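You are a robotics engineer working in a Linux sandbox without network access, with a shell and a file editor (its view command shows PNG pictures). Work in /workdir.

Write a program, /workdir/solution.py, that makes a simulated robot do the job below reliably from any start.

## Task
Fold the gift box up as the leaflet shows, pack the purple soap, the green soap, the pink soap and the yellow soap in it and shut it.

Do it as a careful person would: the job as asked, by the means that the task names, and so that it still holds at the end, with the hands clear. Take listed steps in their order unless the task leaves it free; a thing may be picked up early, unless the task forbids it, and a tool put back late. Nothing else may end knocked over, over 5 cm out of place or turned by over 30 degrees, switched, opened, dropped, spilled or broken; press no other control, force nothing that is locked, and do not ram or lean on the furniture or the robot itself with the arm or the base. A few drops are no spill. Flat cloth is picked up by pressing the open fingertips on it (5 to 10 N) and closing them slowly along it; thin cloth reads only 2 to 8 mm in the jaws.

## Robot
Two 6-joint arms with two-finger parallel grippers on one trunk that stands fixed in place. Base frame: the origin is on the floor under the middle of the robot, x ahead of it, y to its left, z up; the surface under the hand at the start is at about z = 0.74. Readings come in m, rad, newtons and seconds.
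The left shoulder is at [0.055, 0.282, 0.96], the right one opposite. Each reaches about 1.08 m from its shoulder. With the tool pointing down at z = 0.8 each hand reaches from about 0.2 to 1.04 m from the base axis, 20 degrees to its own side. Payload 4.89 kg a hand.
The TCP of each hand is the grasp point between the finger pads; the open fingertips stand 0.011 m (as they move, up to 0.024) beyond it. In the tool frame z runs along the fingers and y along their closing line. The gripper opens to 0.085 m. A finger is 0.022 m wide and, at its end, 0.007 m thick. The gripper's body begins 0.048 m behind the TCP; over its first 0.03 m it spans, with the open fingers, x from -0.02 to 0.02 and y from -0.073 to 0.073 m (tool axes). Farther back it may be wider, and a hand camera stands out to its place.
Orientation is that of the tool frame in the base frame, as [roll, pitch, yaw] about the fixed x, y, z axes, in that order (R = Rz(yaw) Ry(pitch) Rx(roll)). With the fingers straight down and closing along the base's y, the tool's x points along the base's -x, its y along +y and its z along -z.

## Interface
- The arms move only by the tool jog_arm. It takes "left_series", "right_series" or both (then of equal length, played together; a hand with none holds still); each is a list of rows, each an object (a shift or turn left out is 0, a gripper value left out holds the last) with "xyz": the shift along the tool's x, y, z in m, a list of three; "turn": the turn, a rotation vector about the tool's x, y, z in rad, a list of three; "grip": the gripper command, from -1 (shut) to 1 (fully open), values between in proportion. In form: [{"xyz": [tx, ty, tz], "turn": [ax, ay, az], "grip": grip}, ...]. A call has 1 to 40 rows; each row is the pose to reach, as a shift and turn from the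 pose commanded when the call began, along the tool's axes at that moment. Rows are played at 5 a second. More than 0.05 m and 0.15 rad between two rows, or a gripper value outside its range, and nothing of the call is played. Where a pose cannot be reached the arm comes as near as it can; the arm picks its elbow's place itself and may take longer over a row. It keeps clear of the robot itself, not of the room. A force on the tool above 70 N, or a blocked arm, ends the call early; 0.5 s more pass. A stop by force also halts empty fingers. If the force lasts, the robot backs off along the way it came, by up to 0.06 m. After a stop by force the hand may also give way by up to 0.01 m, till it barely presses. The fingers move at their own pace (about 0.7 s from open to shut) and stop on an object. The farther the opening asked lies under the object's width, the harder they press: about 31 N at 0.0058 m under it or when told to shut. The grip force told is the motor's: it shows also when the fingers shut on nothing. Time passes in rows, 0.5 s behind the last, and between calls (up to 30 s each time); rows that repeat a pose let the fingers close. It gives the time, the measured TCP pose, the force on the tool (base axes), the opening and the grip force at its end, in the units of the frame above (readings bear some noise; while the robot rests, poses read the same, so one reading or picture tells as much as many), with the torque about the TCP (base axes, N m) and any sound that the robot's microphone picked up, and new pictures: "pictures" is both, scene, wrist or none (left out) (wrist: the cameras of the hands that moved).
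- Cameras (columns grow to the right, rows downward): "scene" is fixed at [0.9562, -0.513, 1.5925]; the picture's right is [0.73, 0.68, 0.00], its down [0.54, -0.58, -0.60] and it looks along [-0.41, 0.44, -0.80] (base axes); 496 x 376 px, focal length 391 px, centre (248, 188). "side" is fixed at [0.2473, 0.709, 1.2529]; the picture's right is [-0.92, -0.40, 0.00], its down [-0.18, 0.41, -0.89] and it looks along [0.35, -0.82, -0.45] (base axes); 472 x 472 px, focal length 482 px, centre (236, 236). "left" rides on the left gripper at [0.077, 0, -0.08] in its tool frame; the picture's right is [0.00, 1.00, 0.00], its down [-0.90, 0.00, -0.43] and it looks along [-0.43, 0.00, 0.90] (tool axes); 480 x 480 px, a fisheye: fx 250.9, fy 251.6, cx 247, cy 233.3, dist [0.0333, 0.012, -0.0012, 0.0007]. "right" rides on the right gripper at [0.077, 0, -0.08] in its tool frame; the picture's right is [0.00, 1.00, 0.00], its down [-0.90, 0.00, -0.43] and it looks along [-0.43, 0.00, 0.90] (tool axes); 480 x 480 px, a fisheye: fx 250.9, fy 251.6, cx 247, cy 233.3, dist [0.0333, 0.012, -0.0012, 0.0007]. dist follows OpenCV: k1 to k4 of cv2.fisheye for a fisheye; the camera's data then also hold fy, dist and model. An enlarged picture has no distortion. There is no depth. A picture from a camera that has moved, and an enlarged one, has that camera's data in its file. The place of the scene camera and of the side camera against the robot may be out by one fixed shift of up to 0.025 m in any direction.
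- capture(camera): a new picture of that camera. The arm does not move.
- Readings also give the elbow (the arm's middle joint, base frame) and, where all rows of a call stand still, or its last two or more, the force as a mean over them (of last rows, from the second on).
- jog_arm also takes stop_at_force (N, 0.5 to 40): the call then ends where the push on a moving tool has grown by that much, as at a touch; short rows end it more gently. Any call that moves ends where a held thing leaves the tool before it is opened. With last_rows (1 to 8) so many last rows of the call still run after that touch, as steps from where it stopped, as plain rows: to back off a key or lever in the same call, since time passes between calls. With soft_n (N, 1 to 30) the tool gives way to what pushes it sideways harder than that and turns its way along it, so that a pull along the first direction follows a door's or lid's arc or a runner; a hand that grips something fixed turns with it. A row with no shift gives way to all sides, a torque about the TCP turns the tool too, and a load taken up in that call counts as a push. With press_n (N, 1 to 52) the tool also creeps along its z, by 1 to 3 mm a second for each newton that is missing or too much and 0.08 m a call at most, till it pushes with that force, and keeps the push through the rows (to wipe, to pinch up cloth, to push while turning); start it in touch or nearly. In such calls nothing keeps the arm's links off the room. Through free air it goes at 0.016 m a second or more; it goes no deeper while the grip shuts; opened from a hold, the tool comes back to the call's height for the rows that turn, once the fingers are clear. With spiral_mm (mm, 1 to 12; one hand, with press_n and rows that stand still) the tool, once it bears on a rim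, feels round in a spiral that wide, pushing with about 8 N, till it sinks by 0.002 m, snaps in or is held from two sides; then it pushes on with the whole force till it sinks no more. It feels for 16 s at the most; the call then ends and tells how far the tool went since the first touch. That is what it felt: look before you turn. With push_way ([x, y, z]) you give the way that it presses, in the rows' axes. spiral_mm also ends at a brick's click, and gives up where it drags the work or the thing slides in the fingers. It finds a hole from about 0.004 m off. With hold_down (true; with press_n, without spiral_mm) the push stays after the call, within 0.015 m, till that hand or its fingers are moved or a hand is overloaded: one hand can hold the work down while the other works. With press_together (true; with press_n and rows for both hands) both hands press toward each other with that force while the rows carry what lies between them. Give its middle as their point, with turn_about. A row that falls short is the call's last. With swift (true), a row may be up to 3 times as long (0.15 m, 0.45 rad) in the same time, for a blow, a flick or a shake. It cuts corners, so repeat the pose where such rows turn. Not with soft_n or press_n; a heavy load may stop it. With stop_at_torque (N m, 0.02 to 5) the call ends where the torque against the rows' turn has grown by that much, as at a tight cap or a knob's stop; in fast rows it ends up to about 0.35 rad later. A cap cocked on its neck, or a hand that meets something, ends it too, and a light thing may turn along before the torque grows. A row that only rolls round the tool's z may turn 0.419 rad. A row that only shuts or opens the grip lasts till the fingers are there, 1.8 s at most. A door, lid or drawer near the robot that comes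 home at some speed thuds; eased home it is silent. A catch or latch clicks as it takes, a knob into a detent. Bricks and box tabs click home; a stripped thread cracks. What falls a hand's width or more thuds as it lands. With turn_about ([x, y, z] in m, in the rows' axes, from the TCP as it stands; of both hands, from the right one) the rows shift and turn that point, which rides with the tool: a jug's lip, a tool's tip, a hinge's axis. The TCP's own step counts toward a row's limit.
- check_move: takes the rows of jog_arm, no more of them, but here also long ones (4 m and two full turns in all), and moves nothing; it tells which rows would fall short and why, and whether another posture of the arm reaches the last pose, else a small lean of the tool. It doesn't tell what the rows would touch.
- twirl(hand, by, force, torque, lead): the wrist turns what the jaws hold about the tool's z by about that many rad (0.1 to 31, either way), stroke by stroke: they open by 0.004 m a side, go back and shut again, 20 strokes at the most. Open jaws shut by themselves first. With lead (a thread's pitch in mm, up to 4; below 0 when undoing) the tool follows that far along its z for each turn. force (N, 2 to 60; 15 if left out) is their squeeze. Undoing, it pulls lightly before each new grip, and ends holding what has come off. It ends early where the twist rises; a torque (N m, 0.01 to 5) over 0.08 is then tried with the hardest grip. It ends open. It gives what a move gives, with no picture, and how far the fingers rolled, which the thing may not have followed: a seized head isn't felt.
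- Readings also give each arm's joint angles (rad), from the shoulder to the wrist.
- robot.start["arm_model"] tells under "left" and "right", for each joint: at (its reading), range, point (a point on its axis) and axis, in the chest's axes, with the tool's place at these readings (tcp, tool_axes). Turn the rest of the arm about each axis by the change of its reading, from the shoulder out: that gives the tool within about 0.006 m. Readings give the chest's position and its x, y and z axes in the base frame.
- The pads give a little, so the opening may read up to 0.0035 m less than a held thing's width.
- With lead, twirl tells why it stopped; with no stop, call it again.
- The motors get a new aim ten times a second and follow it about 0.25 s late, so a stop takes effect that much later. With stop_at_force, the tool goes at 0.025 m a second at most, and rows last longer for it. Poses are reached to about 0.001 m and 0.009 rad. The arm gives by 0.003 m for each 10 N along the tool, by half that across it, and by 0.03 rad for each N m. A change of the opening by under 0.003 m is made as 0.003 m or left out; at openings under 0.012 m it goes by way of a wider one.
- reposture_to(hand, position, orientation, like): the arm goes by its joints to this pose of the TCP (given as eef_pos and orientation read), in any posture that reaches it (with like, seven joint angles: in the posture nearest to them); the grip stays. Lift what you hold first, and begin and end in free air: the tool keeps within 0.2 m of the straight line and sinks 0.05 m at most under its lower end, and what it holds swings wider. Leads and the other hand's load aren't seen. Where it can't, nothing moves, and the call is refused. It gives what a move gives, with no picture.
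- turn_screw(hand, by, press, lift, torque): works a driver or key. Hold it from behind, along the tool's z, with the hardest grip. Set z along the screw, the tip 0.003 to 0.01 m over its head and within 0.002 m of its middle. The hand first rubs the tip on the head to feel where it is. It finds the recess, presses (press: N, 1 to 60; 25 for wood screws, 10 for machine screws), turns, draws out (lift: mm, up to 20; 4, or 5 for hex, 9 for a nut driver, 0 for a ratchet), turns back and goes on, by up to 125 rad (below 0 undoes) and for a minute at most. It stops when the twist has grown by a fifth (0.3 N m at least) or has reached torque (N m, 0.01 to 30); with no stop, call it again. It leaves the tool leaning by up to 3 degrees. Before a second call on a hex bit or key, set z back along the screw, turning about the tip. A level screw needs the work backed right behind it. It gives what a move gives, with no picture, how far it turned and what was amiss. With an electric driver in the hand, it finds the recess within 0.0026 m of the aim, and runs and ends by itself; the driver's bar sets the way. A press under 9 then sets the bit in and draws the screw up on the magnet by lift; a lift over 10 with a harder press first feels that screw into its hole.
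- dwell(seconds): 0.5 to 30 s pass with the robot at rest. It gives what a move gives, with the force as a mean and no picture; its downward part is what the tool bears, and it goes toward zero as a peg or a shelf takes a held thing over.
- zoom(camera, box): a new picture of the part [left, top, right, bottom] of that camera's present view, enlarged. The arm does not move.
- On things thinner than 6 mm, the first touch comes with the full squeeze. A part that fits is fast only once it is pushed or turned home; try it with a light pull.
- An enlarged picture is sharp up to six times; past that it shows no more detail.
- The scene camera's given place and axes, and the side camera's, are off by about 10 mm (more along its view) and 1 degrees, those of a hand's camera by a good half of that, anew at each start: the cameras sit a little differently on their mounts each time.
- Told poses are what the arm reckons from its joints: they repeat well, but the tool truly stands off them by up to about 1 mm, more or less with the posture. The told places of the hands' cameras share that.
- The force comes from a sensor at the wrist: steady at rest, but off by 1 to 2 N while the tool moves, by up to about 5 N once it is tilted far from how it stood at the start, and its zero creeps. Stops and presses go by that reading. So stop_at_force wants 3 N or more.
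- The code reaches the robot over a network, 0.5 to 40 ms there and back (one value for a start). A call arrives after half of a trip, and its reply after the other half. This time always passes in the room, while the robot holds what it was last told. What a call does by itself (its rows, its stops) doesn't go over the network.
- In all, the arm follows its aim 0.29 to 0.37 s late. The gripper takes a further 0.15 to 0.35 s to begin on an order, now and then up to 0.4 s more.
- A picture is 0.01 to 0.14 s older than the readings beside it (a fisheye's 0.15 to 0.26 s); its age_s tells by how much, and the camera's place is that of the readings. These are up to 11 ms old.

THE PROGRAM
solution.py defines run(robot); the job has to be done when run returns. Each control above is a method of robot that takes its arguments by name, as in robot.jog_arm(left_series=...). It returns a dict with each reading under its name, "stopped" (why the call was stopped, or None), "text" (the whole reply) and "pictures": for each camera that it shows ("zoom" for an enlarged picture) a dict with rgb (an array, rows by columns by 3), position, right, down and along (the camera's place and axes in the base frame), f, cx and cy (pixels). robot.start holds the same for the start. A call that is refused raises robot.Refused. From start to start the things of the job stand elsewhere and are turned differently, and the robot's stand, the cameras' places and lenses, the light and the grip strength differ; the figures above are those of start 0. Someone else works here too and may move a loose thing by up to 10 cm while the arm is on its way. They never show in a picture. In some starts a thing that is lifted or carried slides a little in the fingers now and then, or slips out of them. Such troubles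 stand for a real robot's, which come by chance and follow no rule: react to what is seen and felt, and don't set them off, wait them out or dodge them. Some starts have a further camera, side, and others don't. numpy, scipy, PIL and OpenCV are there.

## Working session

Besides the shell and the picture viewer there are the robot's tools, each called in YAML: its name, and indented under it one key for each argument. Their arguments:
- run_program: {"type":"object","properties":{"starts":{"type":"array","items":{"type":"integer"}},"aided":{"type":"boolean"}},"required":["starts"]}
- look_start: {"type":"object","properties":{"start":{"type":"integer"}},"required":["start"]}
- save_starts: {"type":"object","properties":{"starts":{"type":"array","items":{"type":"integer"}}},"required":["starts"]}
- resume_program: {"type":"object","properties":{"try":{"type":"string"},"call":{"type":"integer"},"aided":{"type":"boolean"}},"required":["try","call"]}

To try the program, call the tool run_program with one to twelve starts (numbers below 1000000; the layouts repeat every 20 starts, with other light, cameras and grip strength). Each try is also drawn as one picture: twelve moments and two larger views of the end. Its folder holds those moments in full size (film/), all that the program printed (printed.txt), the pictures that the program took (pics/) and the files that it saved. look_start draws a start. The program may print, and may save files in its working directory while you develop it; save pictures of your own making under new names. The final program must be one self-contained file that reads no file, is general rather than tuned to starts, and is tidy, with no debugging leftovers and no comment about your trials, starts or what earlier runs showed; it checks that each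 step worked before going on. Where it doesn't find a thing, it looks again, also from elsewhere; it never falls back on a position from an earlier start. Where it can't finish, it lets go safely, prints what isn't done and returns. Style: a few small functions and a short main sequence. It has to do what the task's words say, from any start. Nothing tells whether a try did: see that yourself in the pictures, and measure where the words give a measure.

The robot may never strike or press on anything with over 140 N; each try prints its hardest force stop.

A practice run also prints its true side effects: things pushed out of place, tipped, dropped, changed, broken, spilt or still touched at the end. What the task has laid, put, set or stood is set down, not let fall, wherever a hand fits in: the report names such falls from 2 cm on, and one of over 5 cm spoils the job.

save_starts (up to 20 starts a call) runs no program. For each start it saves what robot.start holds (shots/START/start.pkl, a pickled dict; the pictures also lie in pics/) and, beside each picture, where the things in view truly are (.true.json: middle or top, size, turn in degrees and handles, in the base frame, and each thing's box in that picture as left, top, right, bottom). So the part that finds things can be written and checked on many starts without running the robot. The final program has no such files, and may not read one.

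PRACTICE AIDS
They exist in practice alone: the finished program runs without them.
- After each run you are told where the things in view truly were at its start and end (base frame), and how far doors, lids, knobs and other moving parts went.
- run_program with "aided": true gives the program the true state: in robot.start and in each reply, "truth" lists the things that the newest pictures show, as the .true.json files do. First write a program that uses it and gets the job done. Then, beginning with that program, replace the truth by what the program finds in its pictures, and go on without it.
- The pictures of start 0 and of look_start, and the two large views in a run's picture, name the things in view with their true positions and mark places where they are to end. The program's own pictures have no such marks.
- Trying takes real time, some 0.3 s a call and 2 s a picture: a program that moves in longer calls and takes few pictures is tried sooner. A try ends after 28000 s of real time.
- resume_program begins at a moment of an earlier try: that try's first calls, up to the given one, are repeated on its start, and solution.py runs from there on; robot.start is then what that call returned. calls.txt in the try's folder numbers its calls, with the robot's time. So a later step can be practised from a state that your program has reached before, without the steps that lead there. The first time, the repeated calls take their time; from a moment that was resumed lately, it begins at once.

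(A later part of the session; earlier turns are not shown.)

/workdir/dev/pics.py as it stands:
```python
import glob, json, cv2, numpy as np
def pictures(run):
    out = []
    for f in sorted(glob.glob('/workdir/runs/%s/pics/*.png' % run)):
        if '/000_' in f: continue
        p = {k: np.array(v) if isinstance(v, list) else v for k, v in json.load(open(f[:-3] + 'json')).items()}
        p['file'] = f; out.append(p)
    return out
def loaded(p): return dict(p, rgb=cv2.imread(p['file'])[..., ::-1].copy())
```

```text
truly, at the start (base frame, m): gift box middle [0.714, 0.169, 0.741], turned 142.0 degrees; soap middle [0.549, 0.446, 0.75], turned 140.0 degrees; gift box inside top [0.713, 0.168, 0.742], turned 142.0 degrees; soap middle [0.81, 0.367, 0.75], turned 143.0 degrees; soap middle [0.62, -0.23, 0.75], turned 6.0 degrees; soap middle [0.788, -0.235, 0.75], turned 13.0 degrees; gift box right side middle [0.626, 0.238, 0.741], turned to -0.0 degrees (shut 90.0, open 0.0); gift box right front ear middle [0.691, 0.321, 0.741], turned to -0.0 degrees (shut 90.0, open 0.0); gift box right back ear middle [0.561, 0.155, 0.741], turned to 0.0 degrees (shut 90.0, open 0.0); gift box lid flap middle [0.526, -0.072, 0.741], turned to -0.0 degrees (shut 90.0, open 0.0); gift box front wall middle [0.779, 0.252, 0.741], turned to -0.0 degrees (shut 90.0, open 0.0); gift box wall top middle [0.797, 0.274, 0.741], turned to -0.0 degrees (shut 90.0, open 0.0); gift box inner wall middle [0.814, 0.296, 0.741], turned to -0.0 degrees (shut 90.0, open 0.0); gift box left lid wing middle [0.665, -0.061, 0.741], turned to 0.0 degrees (shut 90.0, open 0.0); gift box lid middle [0.586, 0.005, 0.741], turned to 0.0 degrees (shut 90.0, open 0.0); gift box back wall middle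 [0.649, 0.085, 0.741], turned to -0.0 degrees (shut 90.0, open 0.0)
truly, at the end (base frame, m): gift box middle [0.651, 0.025, 0.741], turned 178.0 degrees; soap middle [0.621, 0.057, 0.752], turned 88.0 degrees; gift box inside top [0.651, 0.024, 0.742], turned 178.0 degrees; soap middle [0.683, 0.054, 0.752], turned 88.0 degrees; soap middle [0.619, -0.007, 0.752], turned 88.0 degrees; soap middle [0.684, -0.012, 0.752], turned 87.0 degrees; gift box back wall middle [0.648, -0.056, 0.767], turned to 87.7 degrees (shut 90.0, open 0.0); gift box lid middle [0.651, 0.019, 0.793], turned to 92.4 degrees (shut 90.0, open 0.0); gift box left back ear middle [0.707, -0.055, 0.767], turned to 89.5 degrees (shut 90.0, open 0.0); gift box right back ear middle [0.59, -0.051, 0.767], turned to 89.5 degrees (shut 90.0, open 0.0); gift box left lid wing middle [0.732, 0.02, 0.772], turned to 92.3 degrees (shut 90.0, open 0.0); gift box right lid wing middle [0.57, 0.026, 0.772], turned to 93.5 degrees (shut 90.0, open 0.0); gift box left side middle [0.737, 0.022, 0.767], turned to 89.2 degrees (shut 90.0, open 0.0); gift box right side middle [0.565, 0.028, 0.767], turned to 89.2 degrees (shut 90.0, open 0.0); gift box wall top middle [0.653, 0.102, 0.793], turned to 87.3 degrees (shut 90.0, open 0.0); gift box front wall middle [0.654, 0.105, 0.767], turned to 89.5 degrees (shut 90.0, open 0.0)
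truly, parts that move: gift box right side turns from 90 (shut) to 0 (open) degrees: -0 at the start, -0 to 142.2 on the way, 89.2 at the end; gift box right front ear turns from 90 (shut) to 0 (open) degrees: -0 at the start, -9.3 to 153.1 on the way, 89.6 at the end; gift box right back ear turns from 90 (shut) to 0 (open) degrees: 0 at the start, -9.3 to 151.6 on the way, 89.5 at the end; gift box lid flap turns from 90 (shut) to 0 (open) degrees: -0 at the start, -0 to 103 on the way, 87.4 at the end; gift box front wall turns from 90 (shut) to 0 (open) degrees: -0 at the start, -0 to 90.5 on the way, 89.5 at the end; gift box wall top turns from 90 (shut) to 0 (open) degrees: -0 at the start, -0.4 to 88.8 on the way, 87.3 at the end; gift box inner wall turns from 90 (shut) to 0 (open) degrees: -0 at the start, -0 to 127.9 on the way, 91.9 at the end; gift box left lid wing turns from 90 (shut) to 0 (open) degrees: 0 at the start, 0 to 155.4 on the way, 92.3 at the end
The box is folded, packed and shut.

start 512: the program ran to its end; ended at 850 s after 447 calls; force stops 0; side effects: none; picture: runs/059_start512/film.png
truly, at the start (base frame, m): gift box middle [0.615, 0.032, 0.741], turned 166.0 degrees; soap middle [0.751, 0.37, 0.75], turned -112.0 degrees; gift box inside top [0.615, 0.031, 0.742], turned 166.0 degrees; soap middle [0.531, 0.218, 0.751], turned 79.0 degrees; soap middle [0.722, -0.523, 0.75], turned -36.0 degrees; soap middle [0.71, -0.399, 0.75], turned -105.0 degrees; gift box inner wall middle [0.654, 0.189, 0.741], turned to 0.0 degrees (shut 90.0, open 0.0); gift box wall top middle [0.647, 0.162, 0.741], turned to 0.0 degrees (shut 90.0, open 0.0); gift box front wall middle [0.64, 0.135, 0.741], turned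 to -0.0 degrees (shut 90.0, open 0.0); gift box lid flap middle [0.542, -0.265, 0.741], turned to 0.0 degrees (shut 90.0, open 0.0); gift box left lid wing middle [0.664, -0.198, 0.741], turned to 0.0 degrees (shut 90.0, open 0.0); gift box right front ear middle [0.532, 0.162, 0.741], turned to -0.0 degrees (shut 90.0, open 0.0); gift box left front ear middle [0.749, 0.109, 0.741], turned to -0.0 degrees (shut 90.0, open 0.0); gift box lid middle [0.565, -0.17, 0.741], turned to -0.0 degrees (shut 90.0, open 0.0); gift box right side middle [0.506, 0.059, 0.741], turned to -0.0 degrees (shut 90.0, open 0.0); gift box left side middle [0.724, 0.005, 0.741], turned to -0.0 degrees (shut 90.0, open 0.0)
truly, at the end (base frame, m): gift box middle [0.648, 0.027, 0.741], turned -178.0 degrees; soap middle [0.677, 0.058, 0.752], turned 91.0 degrees; gift box inside top [0.648, 0.026, 0.742], turned -178.0 degrees; soap middle [0.614, 0.055, 0.752], turned -89.0 degrees; soap middle [0.68, -0.007, 0.752], turned 91.0 degrees; soap middle [0.617, -0.009, 0.752], turned -88.0 degrees; gift box back wall middle [0.65, -0.053, 0.767], turned to 87.7 degrees (shut 90.0, open 0.0); gift box lid middle [0.648, 0.022, 0.793], turned to 92.0 degrees (shut 90.0, open 0.0); gift box right back ear middle [0.592, -0.052, 0.767], turned to 89.5 degrees (shut 90.0, open 0.0); gift box left back ear middle [0.709, -0.049, 0.767], turned to 89.5 degrees (shut 90.0, open 0.0); gift box right lid wing middle [0.566, 0.023, 0.773], turned to 92.1 degrees (shut 90.0, open 0.0); gift box left lid wing middle [0.73, 0.028, 0.773], turned to 92.4 degrees (shut 90.0, open 0.0); gift box right side middle [0.562, 0.025, 0.767], turned to 89.2 degrees (shut 90.0, open 0.0); gift box left side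 middle [0.734, 0.03, 0.767], turned to 89.2 degrees (shut 90.0, open 0.0); gift box wall top middle [0.646, 0.105, 0.793], turned to 86.9 degrees (shut 90.0, open 0.0); gift box front wall middle [0.646, 0.107, 0.767], turned to 89.5 degrees (shut 90.0, open 0.0)
truly, parts that move: gift box inner wall turns from 90 (shut) to 0 (open) degrees: 0 at the start, 0 to 127.1 on the way, 92.3 at the end; gift box wall top turns from 90 (shut) to 0 (open) degrees: 0 at the start, -0.5 to 88.4 on the way, 86.9 at the end; gift box front wall turns from 90 (shut) to 0 (open) degrees: -0 at the start, -0 to 90.5 on the way, 89.5 at the end; gift box lid flap turns from 90 (shut) to 0 (open) degrees: 0 at the start, 0 to 107.3 on the way, 87.8 at the end; gift box left lid wing turns from 90 (shut) to 0 (open) degrees: 0 at the start, 0 to 156 on the way, 92.4 at the end; gift box right front ear turns from 90 (shut) to 0 (open) degrees: -0 at the start, -6.5 to 152.9 on the way, 89.6 at the end; gift box left front ear turns from 90 (shut) to 0 (open) degrees: -0 at the start, -7.6 to 150 on the way, 89.6 at the end; gift box lid turns from 90 (shut) to 0 (open) degrees: -0 at the start, -0 to 92 on the way, 92 at the end
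The box is folded, packed and shut.

start 513: the program ran to its end; ended at 989 s after 540 calls; force stops 0; side effects: none; picture: runs/059_start513/film.png
truly, at the start (base frame, m): gift box middle [0.53, 0.02, 0.741], turned 54.0 degrees; soap middle [0.52, 0.468, 0.75], turned -168.0 degrees; gift box inside top [0.529, 0.021, 0.742], turned 54.0 degrees; soap middle [0.717, 0.227, 0.75], turned -18.0 degrees; soap middle [0.469, -0.269, 0.75], turned -96.0 degrees; soap middle [0.691, -0.404, 0.75], turned 127.0 degrees; gift box right back ear middle [0.51, 0.172, 0.741], turned to 0.0 degrees (shut 90.0, open 0.0); gift box right side middle [0.596, 0.111, 0.741], turned to -0.0 degrees (shut 90.0, open 0.0); gift box right lid wing middle [0.419, 0.228, 0.741], turned to 0.0 degrees (shut 90.0, open 0.0); gift box left front ear middle [0.551, -0.133, 0.741], turned to -0.0 degrees (shut 90.0, open 0.0); pen pot middle [0.93, -0.5, 0.789], turned -86.0 degrees; gift box inner wall middle [0.661, -0.075, 0.741], turned to -0.0 degrees (shut 90.0, open 0.0); gift box wall top middle [0.639, -0.058, 0.741], turned to -0.0 degrees (shut 90.0, open 0.0); gift box right front ear middle [0.682, 0.048, 0.741], turned to -0.0 degrees (shut 90.0, open 0.0); gift box front wall middle [0.616, -0.042, 0.741], turned to -0.0 degrees (shut 90.0, open 0.0); ball of twine middle [0.93, 0.62, 0.775], turned -95.0 degrees
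truly, at the end (base frame, m): gift box middle [0.495, -0.031, 0.741], turned 0.0 degrees; soap middle [0.524, 0.002, 0.752], turned 90.0 degrees; gift box inside top [0.495, -0.03, 0.742], turned 0.0 degrees; soap middle [0.462, 0.003, 0.752], turned -89.0 degrees; soap middle [0.463, -0.063, 0.752], turned 91.0 degrees; soap middle [0.525, -0.064, 0.752], turned 91.0 degrees; gift box back wall middle [0.495, 0.049, 0.767], turned to 87.7 degrees (shut 90.0, open 0.0); gift box lid middle [0.495, -0.026, 0.793], turned to 92.0 degrees (shut 90.0, open 0.0); gift box left back ear middle [0.436, 0.046, 0.767], turned to 89.5 degrees (shut 90.0, open 0.0); gift box right back ear middle [0.553, 0.046, 0.767], turned to 89.5 degrees (shut 90.0, open 0.0); gift box left lid wing middle [0.414, -0.03, 0.773], turned to 92.9 degrees (shut 90.0, open 0.0); gift box right lid wing middle [0.576, -0.029, 0.773], turned to 93.9 degrees (shut 90.0, open 0.0); gift box left side middle [0.409, -0.032, 0.767], turned to 89.2 degrees (shut 90.0, open 0.0); gift box right side middle [0.582, -0.031, 0.767], turned to 89.2 degrees (shut 90.0, open 0.0); gift box wall top middle [0.496, -0.109, 0.793], turned to 87.2 degrees (shut 90.0, open 0.0); gift box lid flap middle [0.496, -0.103, 0.772], turned to 87.8 degrees (shut 90.0, open 0.0)
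truly, parts that move: gift box right back ear turns from 90 (shut) to 0 (open) degrees: 0 at the start, -9.4 to 148.4 on the way, 89.5 at the end; gift box right side turns from 90 (shut) to 0 (open) degrees: -0 at the start, -0 to 142.3 on the way, 89.2 at the end; gift box right lid wing turns from 90 (shut) to 0 (open) degrees: 0 at the start, 0 to 158.1 on the way, 93.9 at the end; gift box left front ear turns from 90 (shut) to 0 (open) degrees: -0 at the start, -5.8 to 152 on the way, 89.6 at the end; gift box inner wall turns from 90 (shut) to 0 (open) degrees: -0 at the start, -0 to 140.5 on the way, 92 at the end; gift box wall top turns from 90 (shut) to 0 (open) degrees: -0 at the start, -0.6 to 88.8 on the way, 87.2 at the end; gift box right front ear turns from 90 (shut) to 0 (open) degrees: -0 at the start, -9.4 to 149.9 on the way, 89.6 at the end; gift box front wall turns from 90 (shut) to 0 (open) degrees: -0 at the start, -0 to 90.6 on the way, 89.5 at the end
The box is folded, packed and shut.

start 514: the program ran to its end; ended at 857 s after 444 calls; force stops 0; side effects: none; picture: runs/059_start514/film.png
truly, at the start (base frame, m): gift box middle [0.63, -0.003, 0.741], turned -175.0 degrees; soap middle [0.632, 0.318, 0.75], turned -167.0 degrees; gift box inside top [0.63, -0.004, 0.742], turned -175.0 degrees; soap middle [0.743, 0.394, 0.75], turned -17.0 degrees; soap middle [0.758, -0.332, 0.75], turned 34.0 degrees; soap middle [0.61, -0.435, 0.75], turned -143.0 degrees; gift box inner wall middle [0.616, 0.158, 0.741], turned to -0.0 degrees (shut 90.0, open 0.0); gift box right front ear middle [0.509, 0.094, 0.741], turned to -0.0 degrees (shut 90.0, open 0.0); gift box wall top middle [0.618, 0.131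, 0.741], turned to -0.0 degrees (shut 90.0, open 0.0); gift box front wall middle [0.621, 0.102, 0.741], turned to -0.0 degrees (shut 90.0, open 0.0); gift box lid flap middle [0.656, -0.308, 0.741], turned to 0.0 degrees (shut 90.0, open 0.0); gift box right side middle [0.518, -0.013, 0.741], turned to -0.0 degrees (shut 90.0, open 0.0); gift box lid middle [0.648, -0.21, 0.741], turned to 0.0 degrees (shut 90.0, open 0.0); gift box left front ear middle [0.732, 0.113, 0.741], turned to -0.0 degrees (shut 90.0, open 0.0); gift box right lid wing middle [0.545, -0.222, 0.741], turned to 0.0 degrees (shut 90.0, open 0.0); gift box left lid wing middle [0.75, -0.205, 0.741], turned to 0.0 degrees (shut 90.0, open 0.0)
truly, at the end (base frame, m): gift box middle [0.588, 0.032, 0.741], turned -177.0 degrees; soap middle [0.617, 0.064, 0.752], turned 93.0 degrees; gift box inside top [0.588, 0.031, 0.742], turned -177.0 degrees; soap middle [0.554, 0.061, 0.752], turned -89.0 degrees; soap middle [0.62, -0.001, 0.752], turned 93.0 degrees; soap middle [0.558, -0.006, 0.752], turned -87.0 degrees; gift box back wall middle [0.592, -0.049, 0.767], turned to 87.7 degrees (shut 90.0, open 0.0); gift box right back ear middle [0.533, -0.048, 0.767], turned to 89.5 degrees (shut 90.0, open 0.0); gift box lid middle [0.588, 0.026, 0.793], turned to 92.4 degrees (shut 90.0, open 0.0); gift box left back ear middle [0.65, -0.043, 0.767], turned to 89.5 degrees (shut 90.0, open 0.0); gift box right lid wing middle [0.506, 0.026, 0.772], turned to 92.0 degrees (shut 90.0, open 0.0); gift box left lid wing middle [0.669, 0.034, 0.772], turned to 92.4 degrees (shut 90.0, open 0.0); gift box right side middle [0.502, 0.028, 0.767], turned to 89.3 degrees (shut 90.0, open 0.0); gift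 box left side middle [0.674, 0.036, 0.767], turned to 89.3 degrees (shut 90.0, open 0.0); gift box wall top middle [0.584, 0.109, 0.793], turned to 87.7 degrees (shut 90.0, open 0.0); gift box front wall middle [0.584, 0.111, 0.767], turned to 89.5 degrees (shut 90.0, open 0.0)
truly, parts that move: gift box inner wall turns from 90 (shut) to 0 (open) degrees: -0 at the start, -0 to 127.5 on the way, 91.5 at the end; gift box right front ear turns from 90 (shut) to 0 (open) degrees: -0 at the start, -7 to 152.5 on the way, 89.6 at the end; gift box wall top turns from 90 (shut) to 0 (open) degrees: -0 at the start, -0.4 to 89.3 on the way, 87.7 at the end; gift box front wall turns from 90 (shut) to 0 (open) degrees: -0 at the start, -0 to 90.5 on the way, 89.5 at the end; gift box lid flap turns from 90 (shut) to 0 (open) degrees: 0 at the start, 0 to 101.2 on the way, 87.4 at the end; gift box right side turns from 90 (shut) to 0 (open) degrees: -0 at the start, -0 to 141.1 on the way, 89.3 at the end; gift box lid turns from 90 (shut) to 0 (open) degrees: 0 at the start, 0 to 92.4 on the way, 92.4 at the end; gift box left front ear turns from 90 (shut) to 0 (open) degrees: -0 at the start, -6.4 to 149.5 on the way, 89.6 at the end
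The box is folded, packed and shut.

start 515: the program ran to its end; ended at 920 s after 495 calls; force stops 0; side effects: none; picture: runs/059_start515/film.png
truly, at the start (base frame, m): gift box middle [0.595, 0.001, 0.741], turned -167.0 degrees; soap middle [0.778, 0.054, 0.75], turned 93.0 degrees; gift box inside top [0.595, -0.001, 0.742], turned -167.0 degrees; soap middle [0.55, 0.369, 0.75], turned 12.0 degrees; soap middle [0.658, -0.311, 0.752], turned -37.0 degrees; soap middle [0.581, -0.393, 0.75], turned -172.0 degrees; gift box inner wall middle [0.559, 0.159, 0.741], turned to -0.0 degrees (shut 90.0, open 0.0); gift box wall top middle [0.565, 0.131, 0.741], turned to -0.0 degrees (shut 90.0, open 0.0); gift box front wall middle [0.572, 0.104, 0.741], turned to -0.0 degrees (shut 90.0, open 0.0); gift box right front ear middle [0.462, 0.08, 0.741], turned to -0.0 degrees (shut 90.0, open 0.0); gift box left front ear middle [0.68, 0.129, 0.741], turned to -0.0 degrees (shut 90.0, open 0.0); gift box lid flap middle [0.662, -0.297, 0.741], turned to -0.0 degrees (shut 90.0, open 0.0); gift box right side middle [0.485, -0.024, 0.741], turned to 0.0 degrees (shut 90.0, open 0.0); gift box left side middle [0.704, 0.025, 0.741], turned to -0.0 degrees (shut 90.0, open 0.0); gift box right lid wing middle [0.541, -0.228, 0.741], turned to 0.0 degrees (shut 90.0, open 0.0); gift box lid middle [0.641, -0.202, 0.741], turned to -0.0 degrees (shut 90.0, open 0.0)
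truly, at the end (base frame, m): gift box middle [0.548, 0.029, 0.741], turned -178.0 degrees; soap middle [0.576, 0.06, 0.752], turned 92.0 degrees; gift box inside top [0.548, 0.027, 0.742], turned -178.0 degrees; soap middle [0.513, 0.058, 0.752], turned -88.0 degrees; soap middle [0.58, -0.006, 0.752], turned -87.0 degrees; soap middle [0.518, -0.008, 0.752], turned -87.0 degrees; gift box back wall middle [0.551, -0.052, 0.767], turned to 87.7 degrees (shut 90.0, open 0.0); gift box right back ear middle [0.492, -0.051, 0.767], turned to 89.5 degrees (shut 90.0, open 0.0); gift box lid middle [0.548, 0.023, 0.793], turned to 92.2 degrees (shut 90.0, open 0.0); gift box left back ear middle [0.609, -0.046, 0.767], turned to 89.5 degrees (shut 90.0, open 0.0); gift box right lid wing middle [0.466, 0.023, 0.773], turned to 92.6 degrees (shut 90.0, open 0.0); gift box left lid wing middle [0.629, 0.03, 0.773], turned to 93.0 degrees (shut 90.0, open 0.0); gift box right side middle [0.461, 0.025, 0.767], turned to 89.2 degrees (shut 90.0, open 0.0); gift box left side middle [0.634, 0.032, 0.767], turned to 89.2 degrees (shut 90.0, open 0.0); gift box wall top middle [0.544, 0.106, 0.793], turned to 86.9 degrees (shut 90.0, open 0.0); gift box lid flap middle [0.545, 0.1, 0.771], turned to 87.6 degrees (shut 90.0, open 0.0)
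truly, parts that move: gift box inner wall turns from 90 (shut) to 0 (open) degrees: -0 at the start, -0 to 135.5 on the way, 92.3 at the end; gift box wall top turns from 90 (shut) to 0 (open) degrees: -0 at the start, -0.5 to 88.4 on the way, 86.9 at the end; gift box front wall turns from 90 (shut) to 0 (open) degrees: -0 at the start, -0 to 90.6 on the way, 89.5 at the end; gift box right front ear turns from 90 (shut) to 0 (open) degrees: -0 at the start, -9.5 to 152.3 on the way, 89.6 at the end; gift box left front ear turns from 90 (shut) to 0 (open) degrees: -0 at the start, -8.3 to 149.7 on the way, 89.6 at the end; gift box lid flap turns from 90 (shut) to 0 (open) degrees: -0 at the start, -0 to 101.7 on the way, 87.6 at the end; gift box right side turns from 90 (shut) to 0 (open) degrees: 0 at the start, 0 to 142.3 on the way, 89.2 at the end; gift box left side turns from 90 (shut) to 0 (open) degrees: -0 at the start, -0 to 141.7 on the way, 89.2 at the end
The box is folded, packed and shut.

start 516: the program ran to its end; ended at 955 s after 503 calls; force stops 0; side effects: none; picture: runs/059_start516/film.png
truly, at the start (base frame, m): gift box middle [0.737, -0.055, 0.741], turned 4.0 degrees; soap middle [0.558, 0.41, 0.75], turned 168.0 degrees; gift box inside top [0.737, -0.053, 0.742], turned 4.0 degrees; soap middle [0.758, 0.335, 0.75], turned -174.0 degrees; soap middle [0.869, -0.374, 0.75], turned 76.0 degrees; soap middle [0.718, -0.386, 0.75], turned 155.0 degrees; gift box left lid wing middle [0.62, 0.149, 0.741], turned to 0.0 degrees (shut 90.0, open 0.0); gift box inner wall middle [0.748, -0.216, 0.741], turned to -0.0 degrees (shut 90.0, open 0.0); gift box lid middle [0.723, 0.153, 0.741], turned to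 0.0 degrees (shut 90.0, open 0.0); gift box wall top middle [0.746, -0.188, 0.741], turned to -0.0 degrees (shut 90.0, open 0.0); gift box left back ear middle [0.618, 0.043, 0.741], turned to 0.0 degrees (shut 90.0, open 0.0); gift box lid flap middle [0.716, 0.25, 0.741], turned to 0.0 degrees (shut 90.0, open 0.0); gift box left front ear middle [0.632, -0.168, 0.741], turned to -0.0 degrees (shut 90.0, open 0.0); gift box front wall middle [0.744, -0.16, 0.741], turned to -0.0 degrees (shut 90.0, open 0.0); gift box back wall middle [0.73, 0.051, 0.741], turned to -0.0 degrees (shut 90.0, open 0.0); gift box right lid wing middle [0.825, 0.163, 0.741], turned to 0.0 degrees (shut 90.0, open 0.0)
truly, at the end (base frame, m): gift box middle [0.644, -0.03, 0.741], turned -1.0 degrees; soap middle [0.611, 0.002, 0.752], turned 90.0 degrees; gift box inside top [0.644, -0.029, 0.742], turned -1.0 degrees; soap middle [0.674, 0.003, 0.752], turned 90.0 degrees; soap middle [0.674, -0.062, 0.752], turned 90.0 degrees; soap middle [0.612, -0.062, 0.752], turned -90.0 degrees; gift box back wall middle [0.645, 0.05, 0.767], turned to 87.7 degrees (shut 90.0, open 0.0); gift box lid middle [0.644, -0.025, 0.793], turned to 92.1 degrees (shut 90.0, open 0.0); gift box left back ear middle [0.586, 0.048, 0.767], turned to 89.5 degrees (shut 90.0, open 0.0); gift box right back ear middle [0.703, 0.046, 0.767], turned to 89.5 degrees (shut 90.0, open 0.0); gift box left lid wing middle [0.562, -0.028, 0.773], turned to 91.8 degrees (shut 90.0, open 0.0); gift box right lid wing middle [0.725, -0.029, 0.773], turned to 93.4 degrees (shut 90.0, open 0.0); gift box left side middle [0.558, -0.03, 0.767], turned to 89.2 degrees (shut 90.0, open 0.0); gift box right side middle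 [0.73, -0.031, 0.767], turned to 89.2 degrees (shut 90.0, open 0.0); gift box wall top middle [0.643, -0.108, 0.793], turned to 87.1 degrees (shut 90.0, open 0.0); gift box front wall middle [0.643, -0.11, 0.767], turned to 89.5 degrees (shut 90.0, open 0.0)
truly, parts that move: gift box left lid wing turns from 90 (shut) to 0 (open) degrees: 0 at the start, 0 to 154.8 on the way, 91.8 at the end; gift box inner wall turns from 90 (shut) to 0 (open) degrees: -0 at the start, -0 to 129.9 on the way, 92.1 at the end; gift box lid turns from 90 (shut) to 0 (open) degrees: 0 at the start, 0 to 92.1 on the way, 92.1 at the end; gift box wall top turns from 90 (shut) to 0 (open) degrees: -0 at the start, -0 to 88.6 on the way, 87.1 at the end; gift box left back ear turns from 90 (shut) to 0 (open) degrees: 0 at the start, -5.2 to 152.7 on the way, 89.5 at the end; gift box lid flap turns from 90 (shut) to 0 (open) degrees: 0 at the start, 0 to 102.6 on the way, 87.7 at the end; gift box left front ear turns from 90 (shut) to 0 (open) degrees: -0 at the start, -5.3 to 154 on the way, 89.6 at the end; gift box front wall turns from 90 (shut) to 0 (open) degrees: -0 at the start, -0 to 90.5 on the way, 89.5 at the end
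The box is folded, packed and shut.

start 517: the program ran to its end; ended at 885 s after 468 calls; force stops 0; side effects: none; picture: runs/059_start517/film.png
truly, at the start (base frame, m): gift box middle [0.682, 0.038, 0.741], turned -176.0 degrees; soap middle [0.871, 0.331, 0.75], turned 37.0 degrees; gift box inside top [0.683, 0.037, 0.742], turned -176.0 degrees; soap middle [0.766, 0.335, 0.75], turned 63.0 degrees; soap middle [0.651, -0.331, 0.75], turned -36.0 degrees; soap middle [0.835, -0.405, 0.75], turned 117.0 degrees; gift box right front ear middle [0.563, 0.136, 0.741], turned to -0.0 degrees (shut 90.0, open 0.0); gift box right lid wing middle [0.596, -0.18, 0.741], turned to 0.0 degrees (shut 90.0, open 0.0); gift box inner wall middle [0.67, 0.2, 0.741], turned to -0.0 degrees (shut 90.0, open 0.0); gift box wall top middle [0.673, 0.172, 0.741], turned to -0.0 degrees (shut 90.0, open 0.0); gift box front wall middle [0.675, 0.144, 0.741], turned to -0.0 degrees (shut 90.0, open 0.0); gift box right back ear middle [0.579, -0.075, 0.741], turned to 0.0 degrees (shut 90.0, open 0.0); gift box right side middle [0.571, 0.03, 0.741], turned to -0.0 degrees (shut 90.0, open 0.0); gift box lid middle [0.698, -0.169, 0.741], turned to 0.0 degrees (shut 90.0, open 0.0); gift box back wall middle [0.69, -0.067, 0.741], turned to -0.0 degrees (shut 90.0, open 0.0); gift box lid flap middle [0.705, -0.266, 0.741], turned to 0.0 degrees (shut 90.0, open 0.0)
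truly, at the end (base frame, m): gift box middle [0.694, 0.028, 0.741], turned -178.0 degrees; soap middle [0.724, 0.061, 0.752], turned -88.0 degrees; gift box inside top [0.694, 0.027, 0.742], turned -178.0 degrees; soap middle [0.662, 0.06, 0.752], turned -88.0 degrees; soap middle [0.664, -0.006, 0.752], turned 92.0 degrees; soap middle [0.726, -0.006, 0.752], turned -87.0 degrees; gift box back wall middle [0.697, -0.052, 0.767], turned to 87.7 degrees (shut 90.0, open 0.0); gift box lid middle [0.695, 0.023, 0.793], turned to 92.4 degrees (shut 90.0, open 0.0); gift box left back ear middle [0.755, -0.048, 0.767], turned to 89.5 degrees (shut 90.0, open 0.0); gift box right back ear middle [0.638, -0.051, 0.767], turned to 89.5 degrees (shut 90.0, open 0.0); gift box left lid wing middle [0.776, 0.029, 0.772], turned to 93.2 degrees (shut 90.0, open 0.0); gift box right lid wing middle [0.613, 0.024, 0.772], turned to 92.7 degrees (shut 90.0, open 0.0); gift box left side middle [0.781, 0.031, 0.767], turned to 89.2 degrees (shut 90.0, open 0.0); gift box right side middle [0.608, 0.026, 0.767], turned to 89.2 degrees (shut 90.0, open 0.0); gift box wall top middle [0.692, 0.106, 0.793], turned to 87.1 degrees (shut 90.0, open 0.0); gift box front wall middle [0.692, 0.108, 0.767], turned to 89.5 degrees (shut 90.0, open 0.0)
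truly, parts that move: gift box right front ear turns from 90 (shut) to 0 (open) degrees: -0 at the start, -6.8 to 151.7 on the way, 89.6 at the end; gift box right lid wing turns from 90 (shut) to 0 (open) degrees: 0 at the start, 0 to 156.3 on the way, 92.7 at the end; gift box inner wall turns from 90 (shut) to 0 (open) degrees: -0 at the start, -0 to 131.9 on the way, 92.1 at the end; gift box wall top turns from 90 (shut) to 0 (open) degrees: -0 at the start, -0.4 to 88.6 on the way, 87.1 at the end; gift box front wall turns from 90 (shut) to 0 (open) degrees: -0 at the start, -0 to 90.5 on the way, 89.5 at the end; gift box right back ear turns from 90 (shut) to 0 (open) degrees: 0 at the start, -6.7 to 151.3 on the way, 89.5 at the end; gift box right side turns from 90 (shut) to 0 (open) degrees: -0 at the start, -0 to 141 on the way, 89.2 at the end; gift box lid turns from 90 (shut) to 0 (open) degrees: 0 at the start, 0 to 92.4 on the way, 92.4 at the end
The box is folded, packed and shut.

start 518: the program ran to its end; ended at 946 s after 506 calls; force stops 0; side effects: none; picture: runs/059_start518/film.png
truly, at the start (base frame, m): gift box middle [0.587, 0.145, 0.741], turned -173.0 degrees; soap middle [0.678, 0.51, 0.75], turned 18.0 degrees; gift box inside top [0.588, 0.144, 0.742], turned -173.0 degrees; soap middle [0.743, 0.437, 0.75], turned -8.0 degrees; soap middle [0.568, -0.213, 0.751], turned -34.0 degrees; soap middle [0.662, -0.225, 0.75], turned 87.0 degrees; gift box right lid wing middle [0.51, -0.076, 0.741], turned to 0.0 degrees (shut 90.0, open 0.0); gift box lid middle [0.611, -0.061, 0.741], turned to -0.0 degrees (shut 90.0, open 0.0); gift box lid flap middle [0.623, -0.158, 0.741], turned to -0.0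 degrees (shut 90.0, open 0.0); gift box right back ear middle [0.489, 0.028, 0.741], turned to 0.0 degrees (shut 90.0, open 0.0); gift box back wall middle [0.6, 0.04, 0.741], turned to -0.0 degrees (shut 90.0, open 0.0); gift box inner wall middle [0.569, 0.306, 0.741], turned to -0.0 degrees (shut 90.0, open 0.0); gift box left lid wing middle [0.714, -0.053, 0.741], turned to 0.0 degrees (shut 90.0, open 0.0); gift box wall top middle [0.572, 0.279, 0.741], turned to -0.0 degrees (shut 90.0, open 0.0); gift box front wall middle [0.575, 0.25, 0.741], turned to -0.0 degrees (shut 90.0, open 0.0); gift box left back ear middle [0.711, 0.054, 0.741], turned to 0.0 degrees (shut 90.0, open 0.0)
truly, at the end (base frame, m): gift box middle [0.637, 0.025, 0.741], turned -176.0 degrees; soap middle [0.665, 0.06, 0.752], turned -87.0 degrees; gift box inside top [0.637, 0.024, 0.742], turned -176.0 degrees; soap middle [0.602, 0.053, 0.752], turned -86.0 degrees; soap middle [0.606, -0.01, 0.752], turned 93.0 degrees; soap middle [0.669, -0.008, 0.752], turned 94.0 degrees; gift box back wall middle [0.642, -0.055, 0.767], turned to 87.7 degrees (shut 90.0, open 0.0); gift box right back ear middle [0.583, -0.056, 0.767], turned to 89.5 degrees (shut 90.0, open 0.0); gift box lid middle [0.637, 0.02, 0.793], turned to 92.3 degrees (shut 90.0, open 0.0); gift box left back ear middle [0.7, -0.048, 0.767], turned to 89.5 degrees (shut 90.0, open 0.0); gift box right lid wing middle [0.555, 0.018, 0.773], turned to 91.8 degrees (shut 90.0, open 0.0); gift box left lid wing middle [0.718, 0.029, 0.773], turned to 92.9 degrees (shut 90.0, open 0.0); gift box right side middle [0.55, 0.02, 0.767], turned to 89.2 degrees (shut 90.0, open 0.0); gift box left side middle [0.723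, 0.031, 0.767], turned to 89.2 degrees (shut 90.0, open 0.0); gift box wall top middle [0.632, 0.103, 0.793], turned to 87.1 degrees (shut 90.0, open 0.0); gift box front wall middle [0.631, 0.105, 0.767], turned to 89.5 degrees (shut 90.0, open 0.0)
truly, parts that move: gift box right lid wing turns from 90 (shut) to 0 (open) degrees: 0 at the start, 0 to 154.9 on the way, 91.8 at the end; gift box lid turns from 90 (shut) to 0 (open) degrees: -0 at the start, -0 to 92.3 on the way, 92.3 at the end; gift box lid flap turns from 90 (shut) to 0 (open) degrees: -0 at the start, -0 to 102.9 on the way, 87.5 at the end; gift box right back ear turns from 90 (shut) to 0 (open) degrees: 0 at the start, -8.5 to 152 on the way, 89.5 at the end; gift box back wall turns from 90 (shut) to 0 (open) degrees: -0 at the start, -1 to 90.5 on the way, 87.7 at the end; gift box inner wall turns from 90 (shut) to 0 (open) degrees: -0 at the start, -0 to 133.6 on the way, 92.1 at the end; gift box left lid wing turns from 90 (shut) to 0 (open) degrees: 0 at the start, 0 to 156.6 on the way, 92.9 at the end; gift box wall top turns from 90 (shut) to 0 (open) degrees: -0 at the start, -0.4 to 88.7 on the way, 87.1 at the end
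The box is folded, packed and shut.

start 519: the program ran to its end; ended at 936 s after 498 calls; force stops 0; side effects: none; picture: runs/059_start519/film.png
truly, at the start (base frame, m): gift box middle [0.615, 0.002, 0.741], turned -150.0 degrees; soap middle [0.709, 0.503, 0.75], turned 69.0 degrees; gift box inside top [0.615, 0.001, 0.742], turned -150.0 degrees; soap middle [0.607, 0.427, 0.75], turned 17.0 degrees; soap middle [0.598, -0.282, 0.751], turned 38.0 degrees; soap middle [0.703, -0.265, 0.752], turned -70.0 degrees; gift box right lid wing middle [0.63, -0.232, 0.741], turned to -0.0 degrees (shut 90.0, open 0.0); gift box right back ear middle [0.57, -0.144, 0.741], turned to 0.0 degrees (shut 90.0, open 0.0); gift box lid middle [0.717, -0.178, 0.741], turned to -0.0 degrees (shut 90.0, open 0.0); gift box back wall middle [0.667, -0.09, 0.741], turned to -0.0 degrees (shut 90.0, open 0.0); gift box right side middle [0.517, -0.053, 0.741], turned to 0.0 degrees (shut 90.0, open 0.0); gift box lid flap middle [0.766, -0.263, 0.741], turned to 0.0 degrees (shut 90.0, open 0.0); gift box left front ear middle [0.659, 0.15, 0.741], turned to -0.0 degrees (shut 90.0, open 0.0); gift box inner wall middle [0.535, 0.143, 0.741], turned to -0.0 degrees (shut 90.0, open 0.0); gift box left lid wing middle [0.809, -0.131, 0.741], turned to 0.0 degrees (shut 90.0, open 0.0); gift box left back ear middle [0.764, -0.034, 0.741], turned to 0.0 degrees (shut 90.0, open 0.0)
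truly, at the end (base frame, m): gift box middle [0.542, 0.025, 0.741], turned -178.0 degrees; soap middle [0.572, 0.053, 0.752], turned -88.0 degrees; gift box inside top [0.542, 0.024, 0.742], turned -178.0 degrees; soap middle [0.509, 0.051, 0.752], turned -88.0 degrees; soap middle [0.511, -0.011, 0.752], turned 91.0 degrees; soap middle [0.573, -0.01, 0.752], turned 92.0 degrees; gift box back wall middle [0.545, -0.055, 0.767], turned to 87.7 degrees (shut 90.0, open 0.0); gift box lid middle [0.543, 0.02, 0.794], turned to 91.9 degrees (shut 90.0, open 0.0); gift box right back ear middle [0.486, -0.054, 0.767], turned to 89.5 degrees (shut 90.0, open 0.0); gift box left back ear middle [0.603, -0.051, 0.767], turned to 89.5 degrees (shut 90.0, open 0.0); gift box right lid wing middle [0.461, 0.021, 0.773], turned to 91.6 degrees (shut 90.0, open 0.0); gift box left lid wing middle [0.624, 0.026, 0.773], turned to 93.1 degrees (shut 90.0, open 0.0); gift box right side middle [0.456, 0.023, 0.767], turned to 89.2 degrees (shut 90.0, open 0.0); gift box left side middle [0.629, 0.028, 0.767], turned to 89.2 degrees (shut 90.0, open 0.0); gift box wall top middle [0.54, 0.103, 0.793], turned to 87.4 degrees (shut 90.0, open 0.0); gift box front wall middle [0.54, 0.105, 0.767], turned to 89.5 degrees (shut 90.0, open 0.0)
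truly, parts that move: gift box right lid wing turns from 90 (shut) to 0 (open) degrees: -0 at the start, -0 to 154.6 on the way, 91.6 at the end; gift box right back ear turns from 90 (shut) to 0 (open) degrees: 0 at the start, -8.2 to 152.1 on the way, 89.5 at the end; gift box lid turns from 90 (shut) to 0 (open) degrees: -0 at the start, -0 to 91.9 on the way, 91.9 at the end; gift box back wall turns from 90 (shut) to 0 (open) degrees: -0 at the start, -1.2 to 90.5 on the way, 87.7 at the end; gift box right side turns from 90 (shut) to 0 (open) degrees: 0 at the start, 0 to 141.7 on the way, 89.2 at the end; gift box lid flap turns from 90 (shut) to 0 (open) degrees: 0 at the start, 0 to 102.9 on the way, 87.9 at the end; gift box left front ear turns from 90 (shut) to 0 (open) degrees: -0 at the start, -5.6 to 150.4 on the way, 89.6 at the end; gift box inner wall turns from 90 (shut) to 0 (open) degrees: -0 at the start, -0 to 127 on the way, 91.8 at the end
The box is folded, packed and shut.
```

```bash
cd /workdir/dev && cmp ../solution.py solution_059.py && cmp ../solution.py ../runs/059_start508/solution.py && echo same && python3 - <<'E'
import numpy as np
from pics import *
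for s in range(508, 520):
    P = pictures('059_start%d' % s)
    z = [round(1000 * (p['position'][2] - 0.74)) for p in P]
    steep = [p['along'][2] < -0.88 for p in P]
    looks = [i for i, (h, t) in enumerate(zip(z, steep)) if i > 25 and t and abs(h - 295) < 6]
    print(s, 'looks into the box', len(looks), 'camera heights from there', z[looks[0]:])
E
```

```text
same
508 looks into the box 5 camera heights from there [295, 174, 175, 203, 294, 174, 203, 294, 175, 174, 204, 295, 175, 204, 295, 222, 191]
509 looks into the box 5 camera heights from there [295, 175, 204, 295, 174, 204, 294, 174, 204, 295, 174, 175, 204, 295, 221, 192]
510 looks into the box 5 camera heights from there [294, 174, 203, 295, 174, 204, 295, 175, 176, 204, 296, 175, 204, 295, 221, 191]
511 looks into the box 6 camera heights from there [294, 175, 174, 194, 294, 174, 204, 294, 174, 175, 204, 294, 175, 204, 204, 313, 295, 175, 203, 294, 220, 191]
512 looks into the box 5 camera heights from there [294, 174, 204, 295, 174, 204, 295, 175, 205, 295, 174, 204, 294, 221, 192]
513 looks into the box 7 camera heights from there [295, 175, 204, 294, 174, 204, 294, 176, 204, 194, 294, 175, 174, 204, 295, 175, 175, 204, 194, 294, 175, 175, 204, 295, 222, 192]
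514 looks into the box 5 camera heights from there [294, 175, 204, 296, 175, 204, 294, 175, 204, 296, 174, 204, 295, 221, 191]
515 looks into the box 7 camera heights from there [295, 174, 204, 294, 174, 204, 295, 175, 295, 295, 175, 204, 294, 175, 174, 204, 295, 222, 192]
516 looks into the box 7 camera heights from there [295, 174, 249, 294, 174, 204, 294, 174, 203, 295, 175, 204, 294, 175, 204, 194, 295, 175, 175, 205, 294, 222, 191]
517 looks into the box 5 camera heights from there [294, 174, 175, 203, 294, 174, 204, 294, 174, 204, 294, 175, 174, 204, 295, 221, 191]
518 looks into the box 7 camera heights from there [294, 174, 174, 195, 294, 175, 204, 294, 174, 195, 294, 175, 204, 294, 175, 204, 294, 176, 204, 295, 220, 192]
519 looks into the box 6 camera heights from there [294, 174, 174, 204, 294, 173, 203, 294, 175, 205, 194, 295, 175, 173, 203, 294, 175, 204, 295, 220, 191]
```

View /workdir/runs/059_start513/film.png

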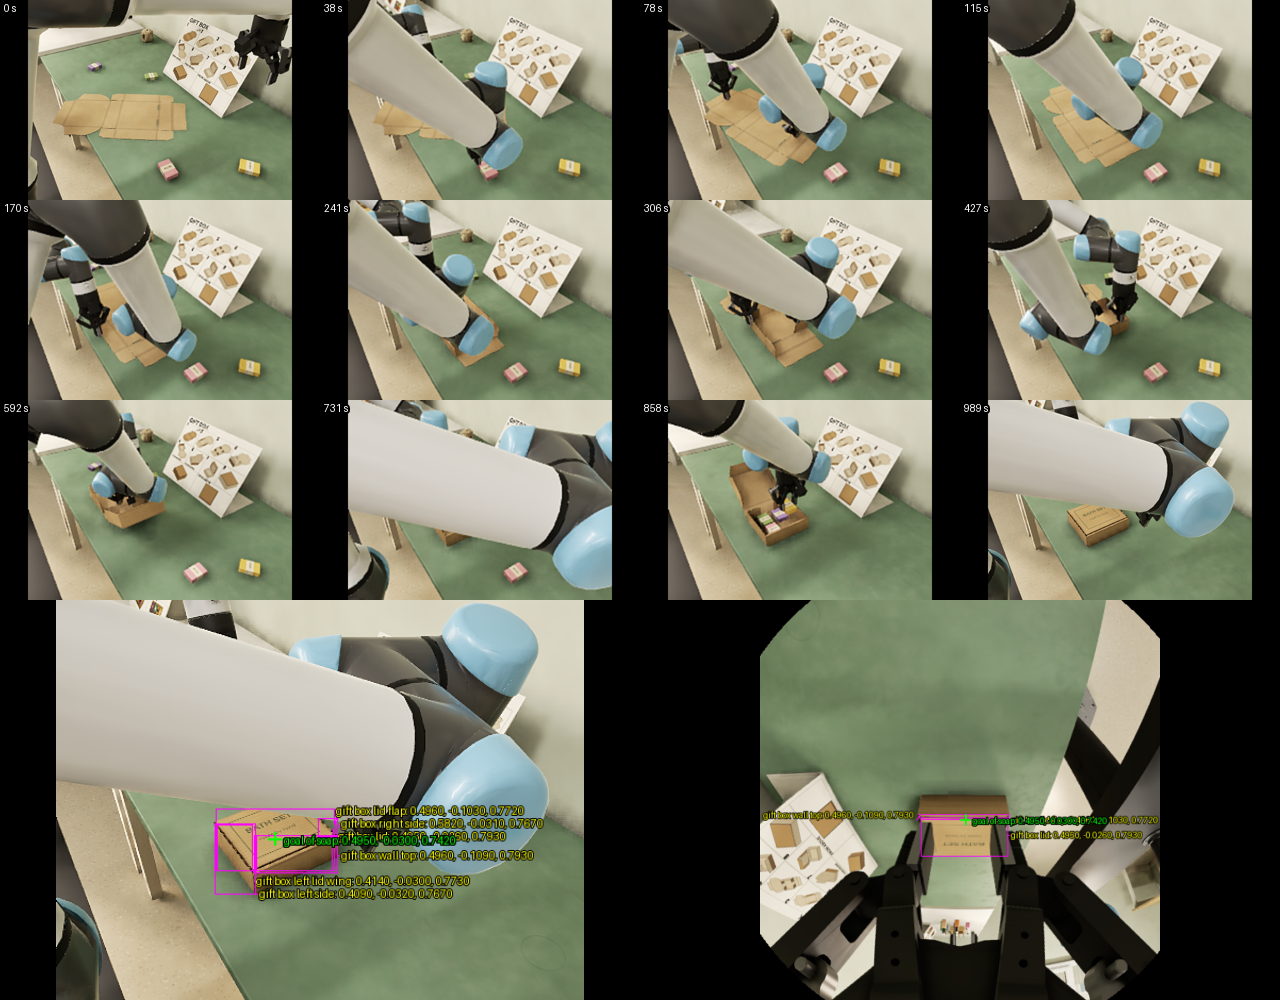

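```bash
cd /workdir/dev && python3 - <<'E'
import numpy as np, cv2
from pics import *
rows = []
for s, idx in ((513, (7, 8, 9, 11)), (513, (16, 17, 18, 20)), (516, (13, 14, 15, 17)), (519, (8, 9, 10, 12)), (511, (12, 13, 14, 15))):
    P = pictures('059_start%d' % s)
    first = [i for i, p in enumerate(P) if i > 25 and p['along'][2] < -0.88 and abs(1000 * (p['position'][2] - 0.74) - 295) < 6][0]
    ims = []
    for i in idx:
        p = P[first + i]; im = cv2.imread(p['file'])[20:360, 40:440].copy()
        cv2.putText(im, '%d %s z%.0f' % (s, p['file'].split('/')[-1][:-4], 1000 * (p['position'][2] - 0.74)), (5, 20), 0, 0.6, (0, 0, 255), 2)
        ims.append(cv2.resize(im, None, fx=0.75, fy=0.75, interpolation=cv2.INTER_AREA))
    rows.append(np.hstack(ims))
cv2.imwrite('t.png', np.vstack(rows))
E
```

```text
(no output)
```

View /workdir/dev/t.png

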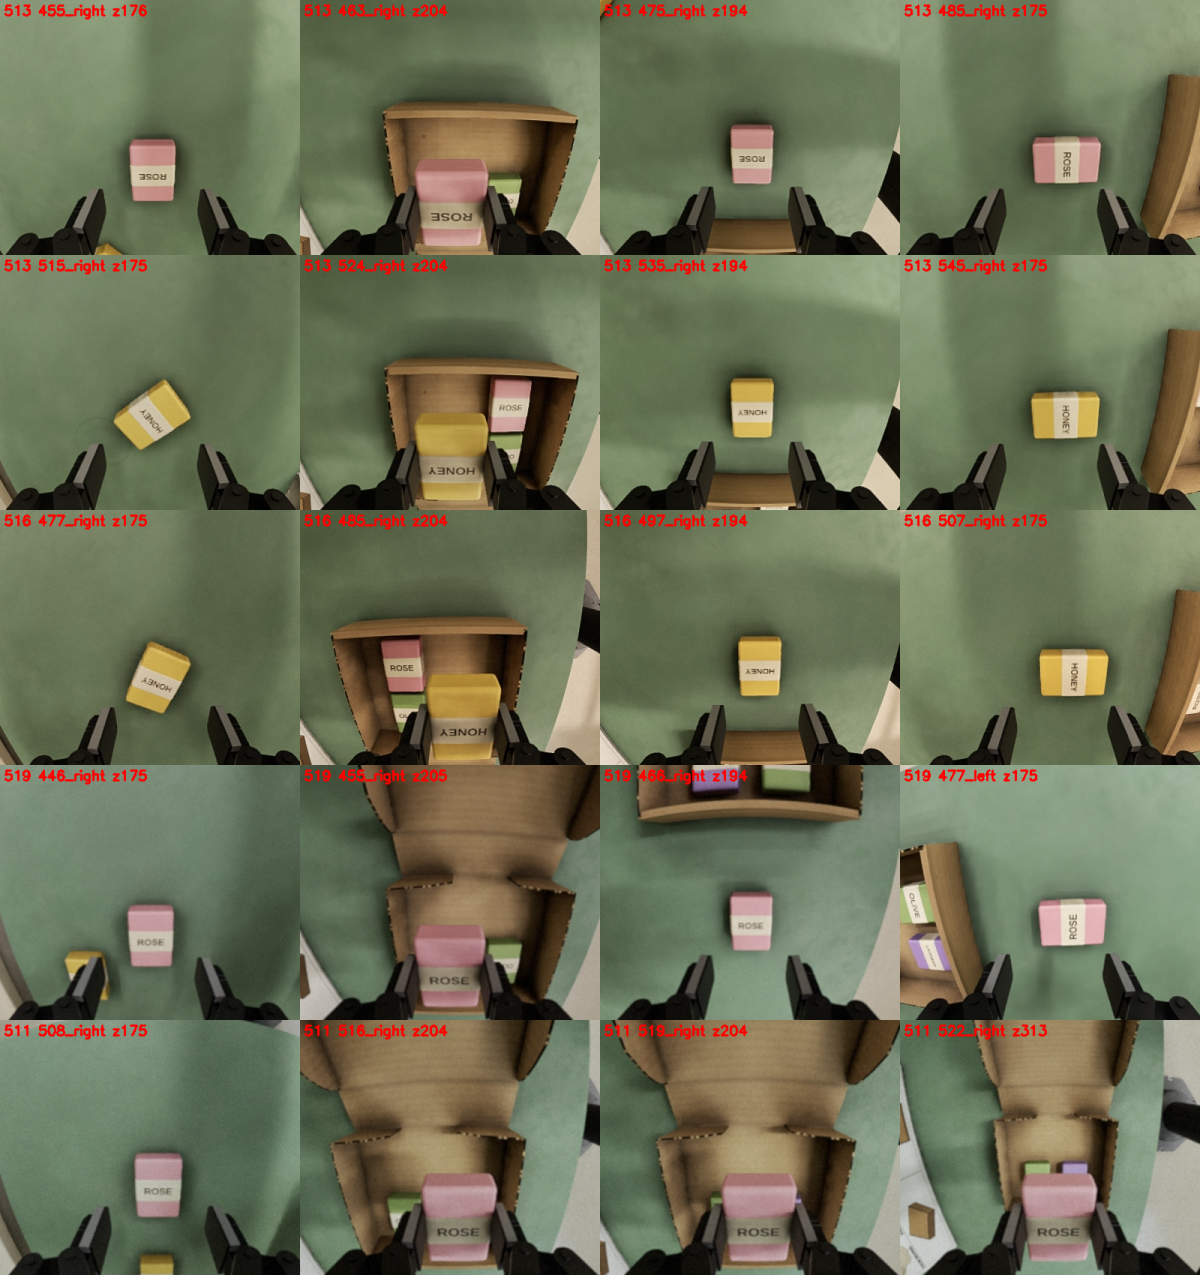

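```bash
cd /workdir/dev && python3 - <<'E'
import numpy as np, cv2
from pics import *
rows = []
for s, idx in ((511, (1, 2, 3, 5)), (515, (6, 7, 8, 10)), (516, (0, 1, 2, 4)), (518, (1, 2, 3, 5)), (518, (7, 8, 9, 11))):
    P = pictures('059_start%d' % s)
    first = [i for i, p in enumerate(P) if i > 25 and p['along'][2] < -0.88 and abs(1000 * (p['position'][2] - 0.74) - 295) < 6][0]
    ims = []
    for i in idx:
        p = P[first + i]; im = cv2.imread(p['file'])[20:360, 40:440].copy()
        cv2.putText(im, '%d %s (%.0f %.0f %.0f)' % (s, p['file'].split('/')[-1][:5], *(1000 * (p['position'] - (0, 0, 0.74)))), (5, 20), 0, 0.6, (0, 0, 255), 2)
        ims.append(cv2.resize(im, None, fx=0.75, fy=0.75, interpolation=cv2.INTER_AREA))
    rows.append(np.hstack(ims))
cv2.imwrite('t.png', np.vstack(rows))
E
```

```text
(no output)
```

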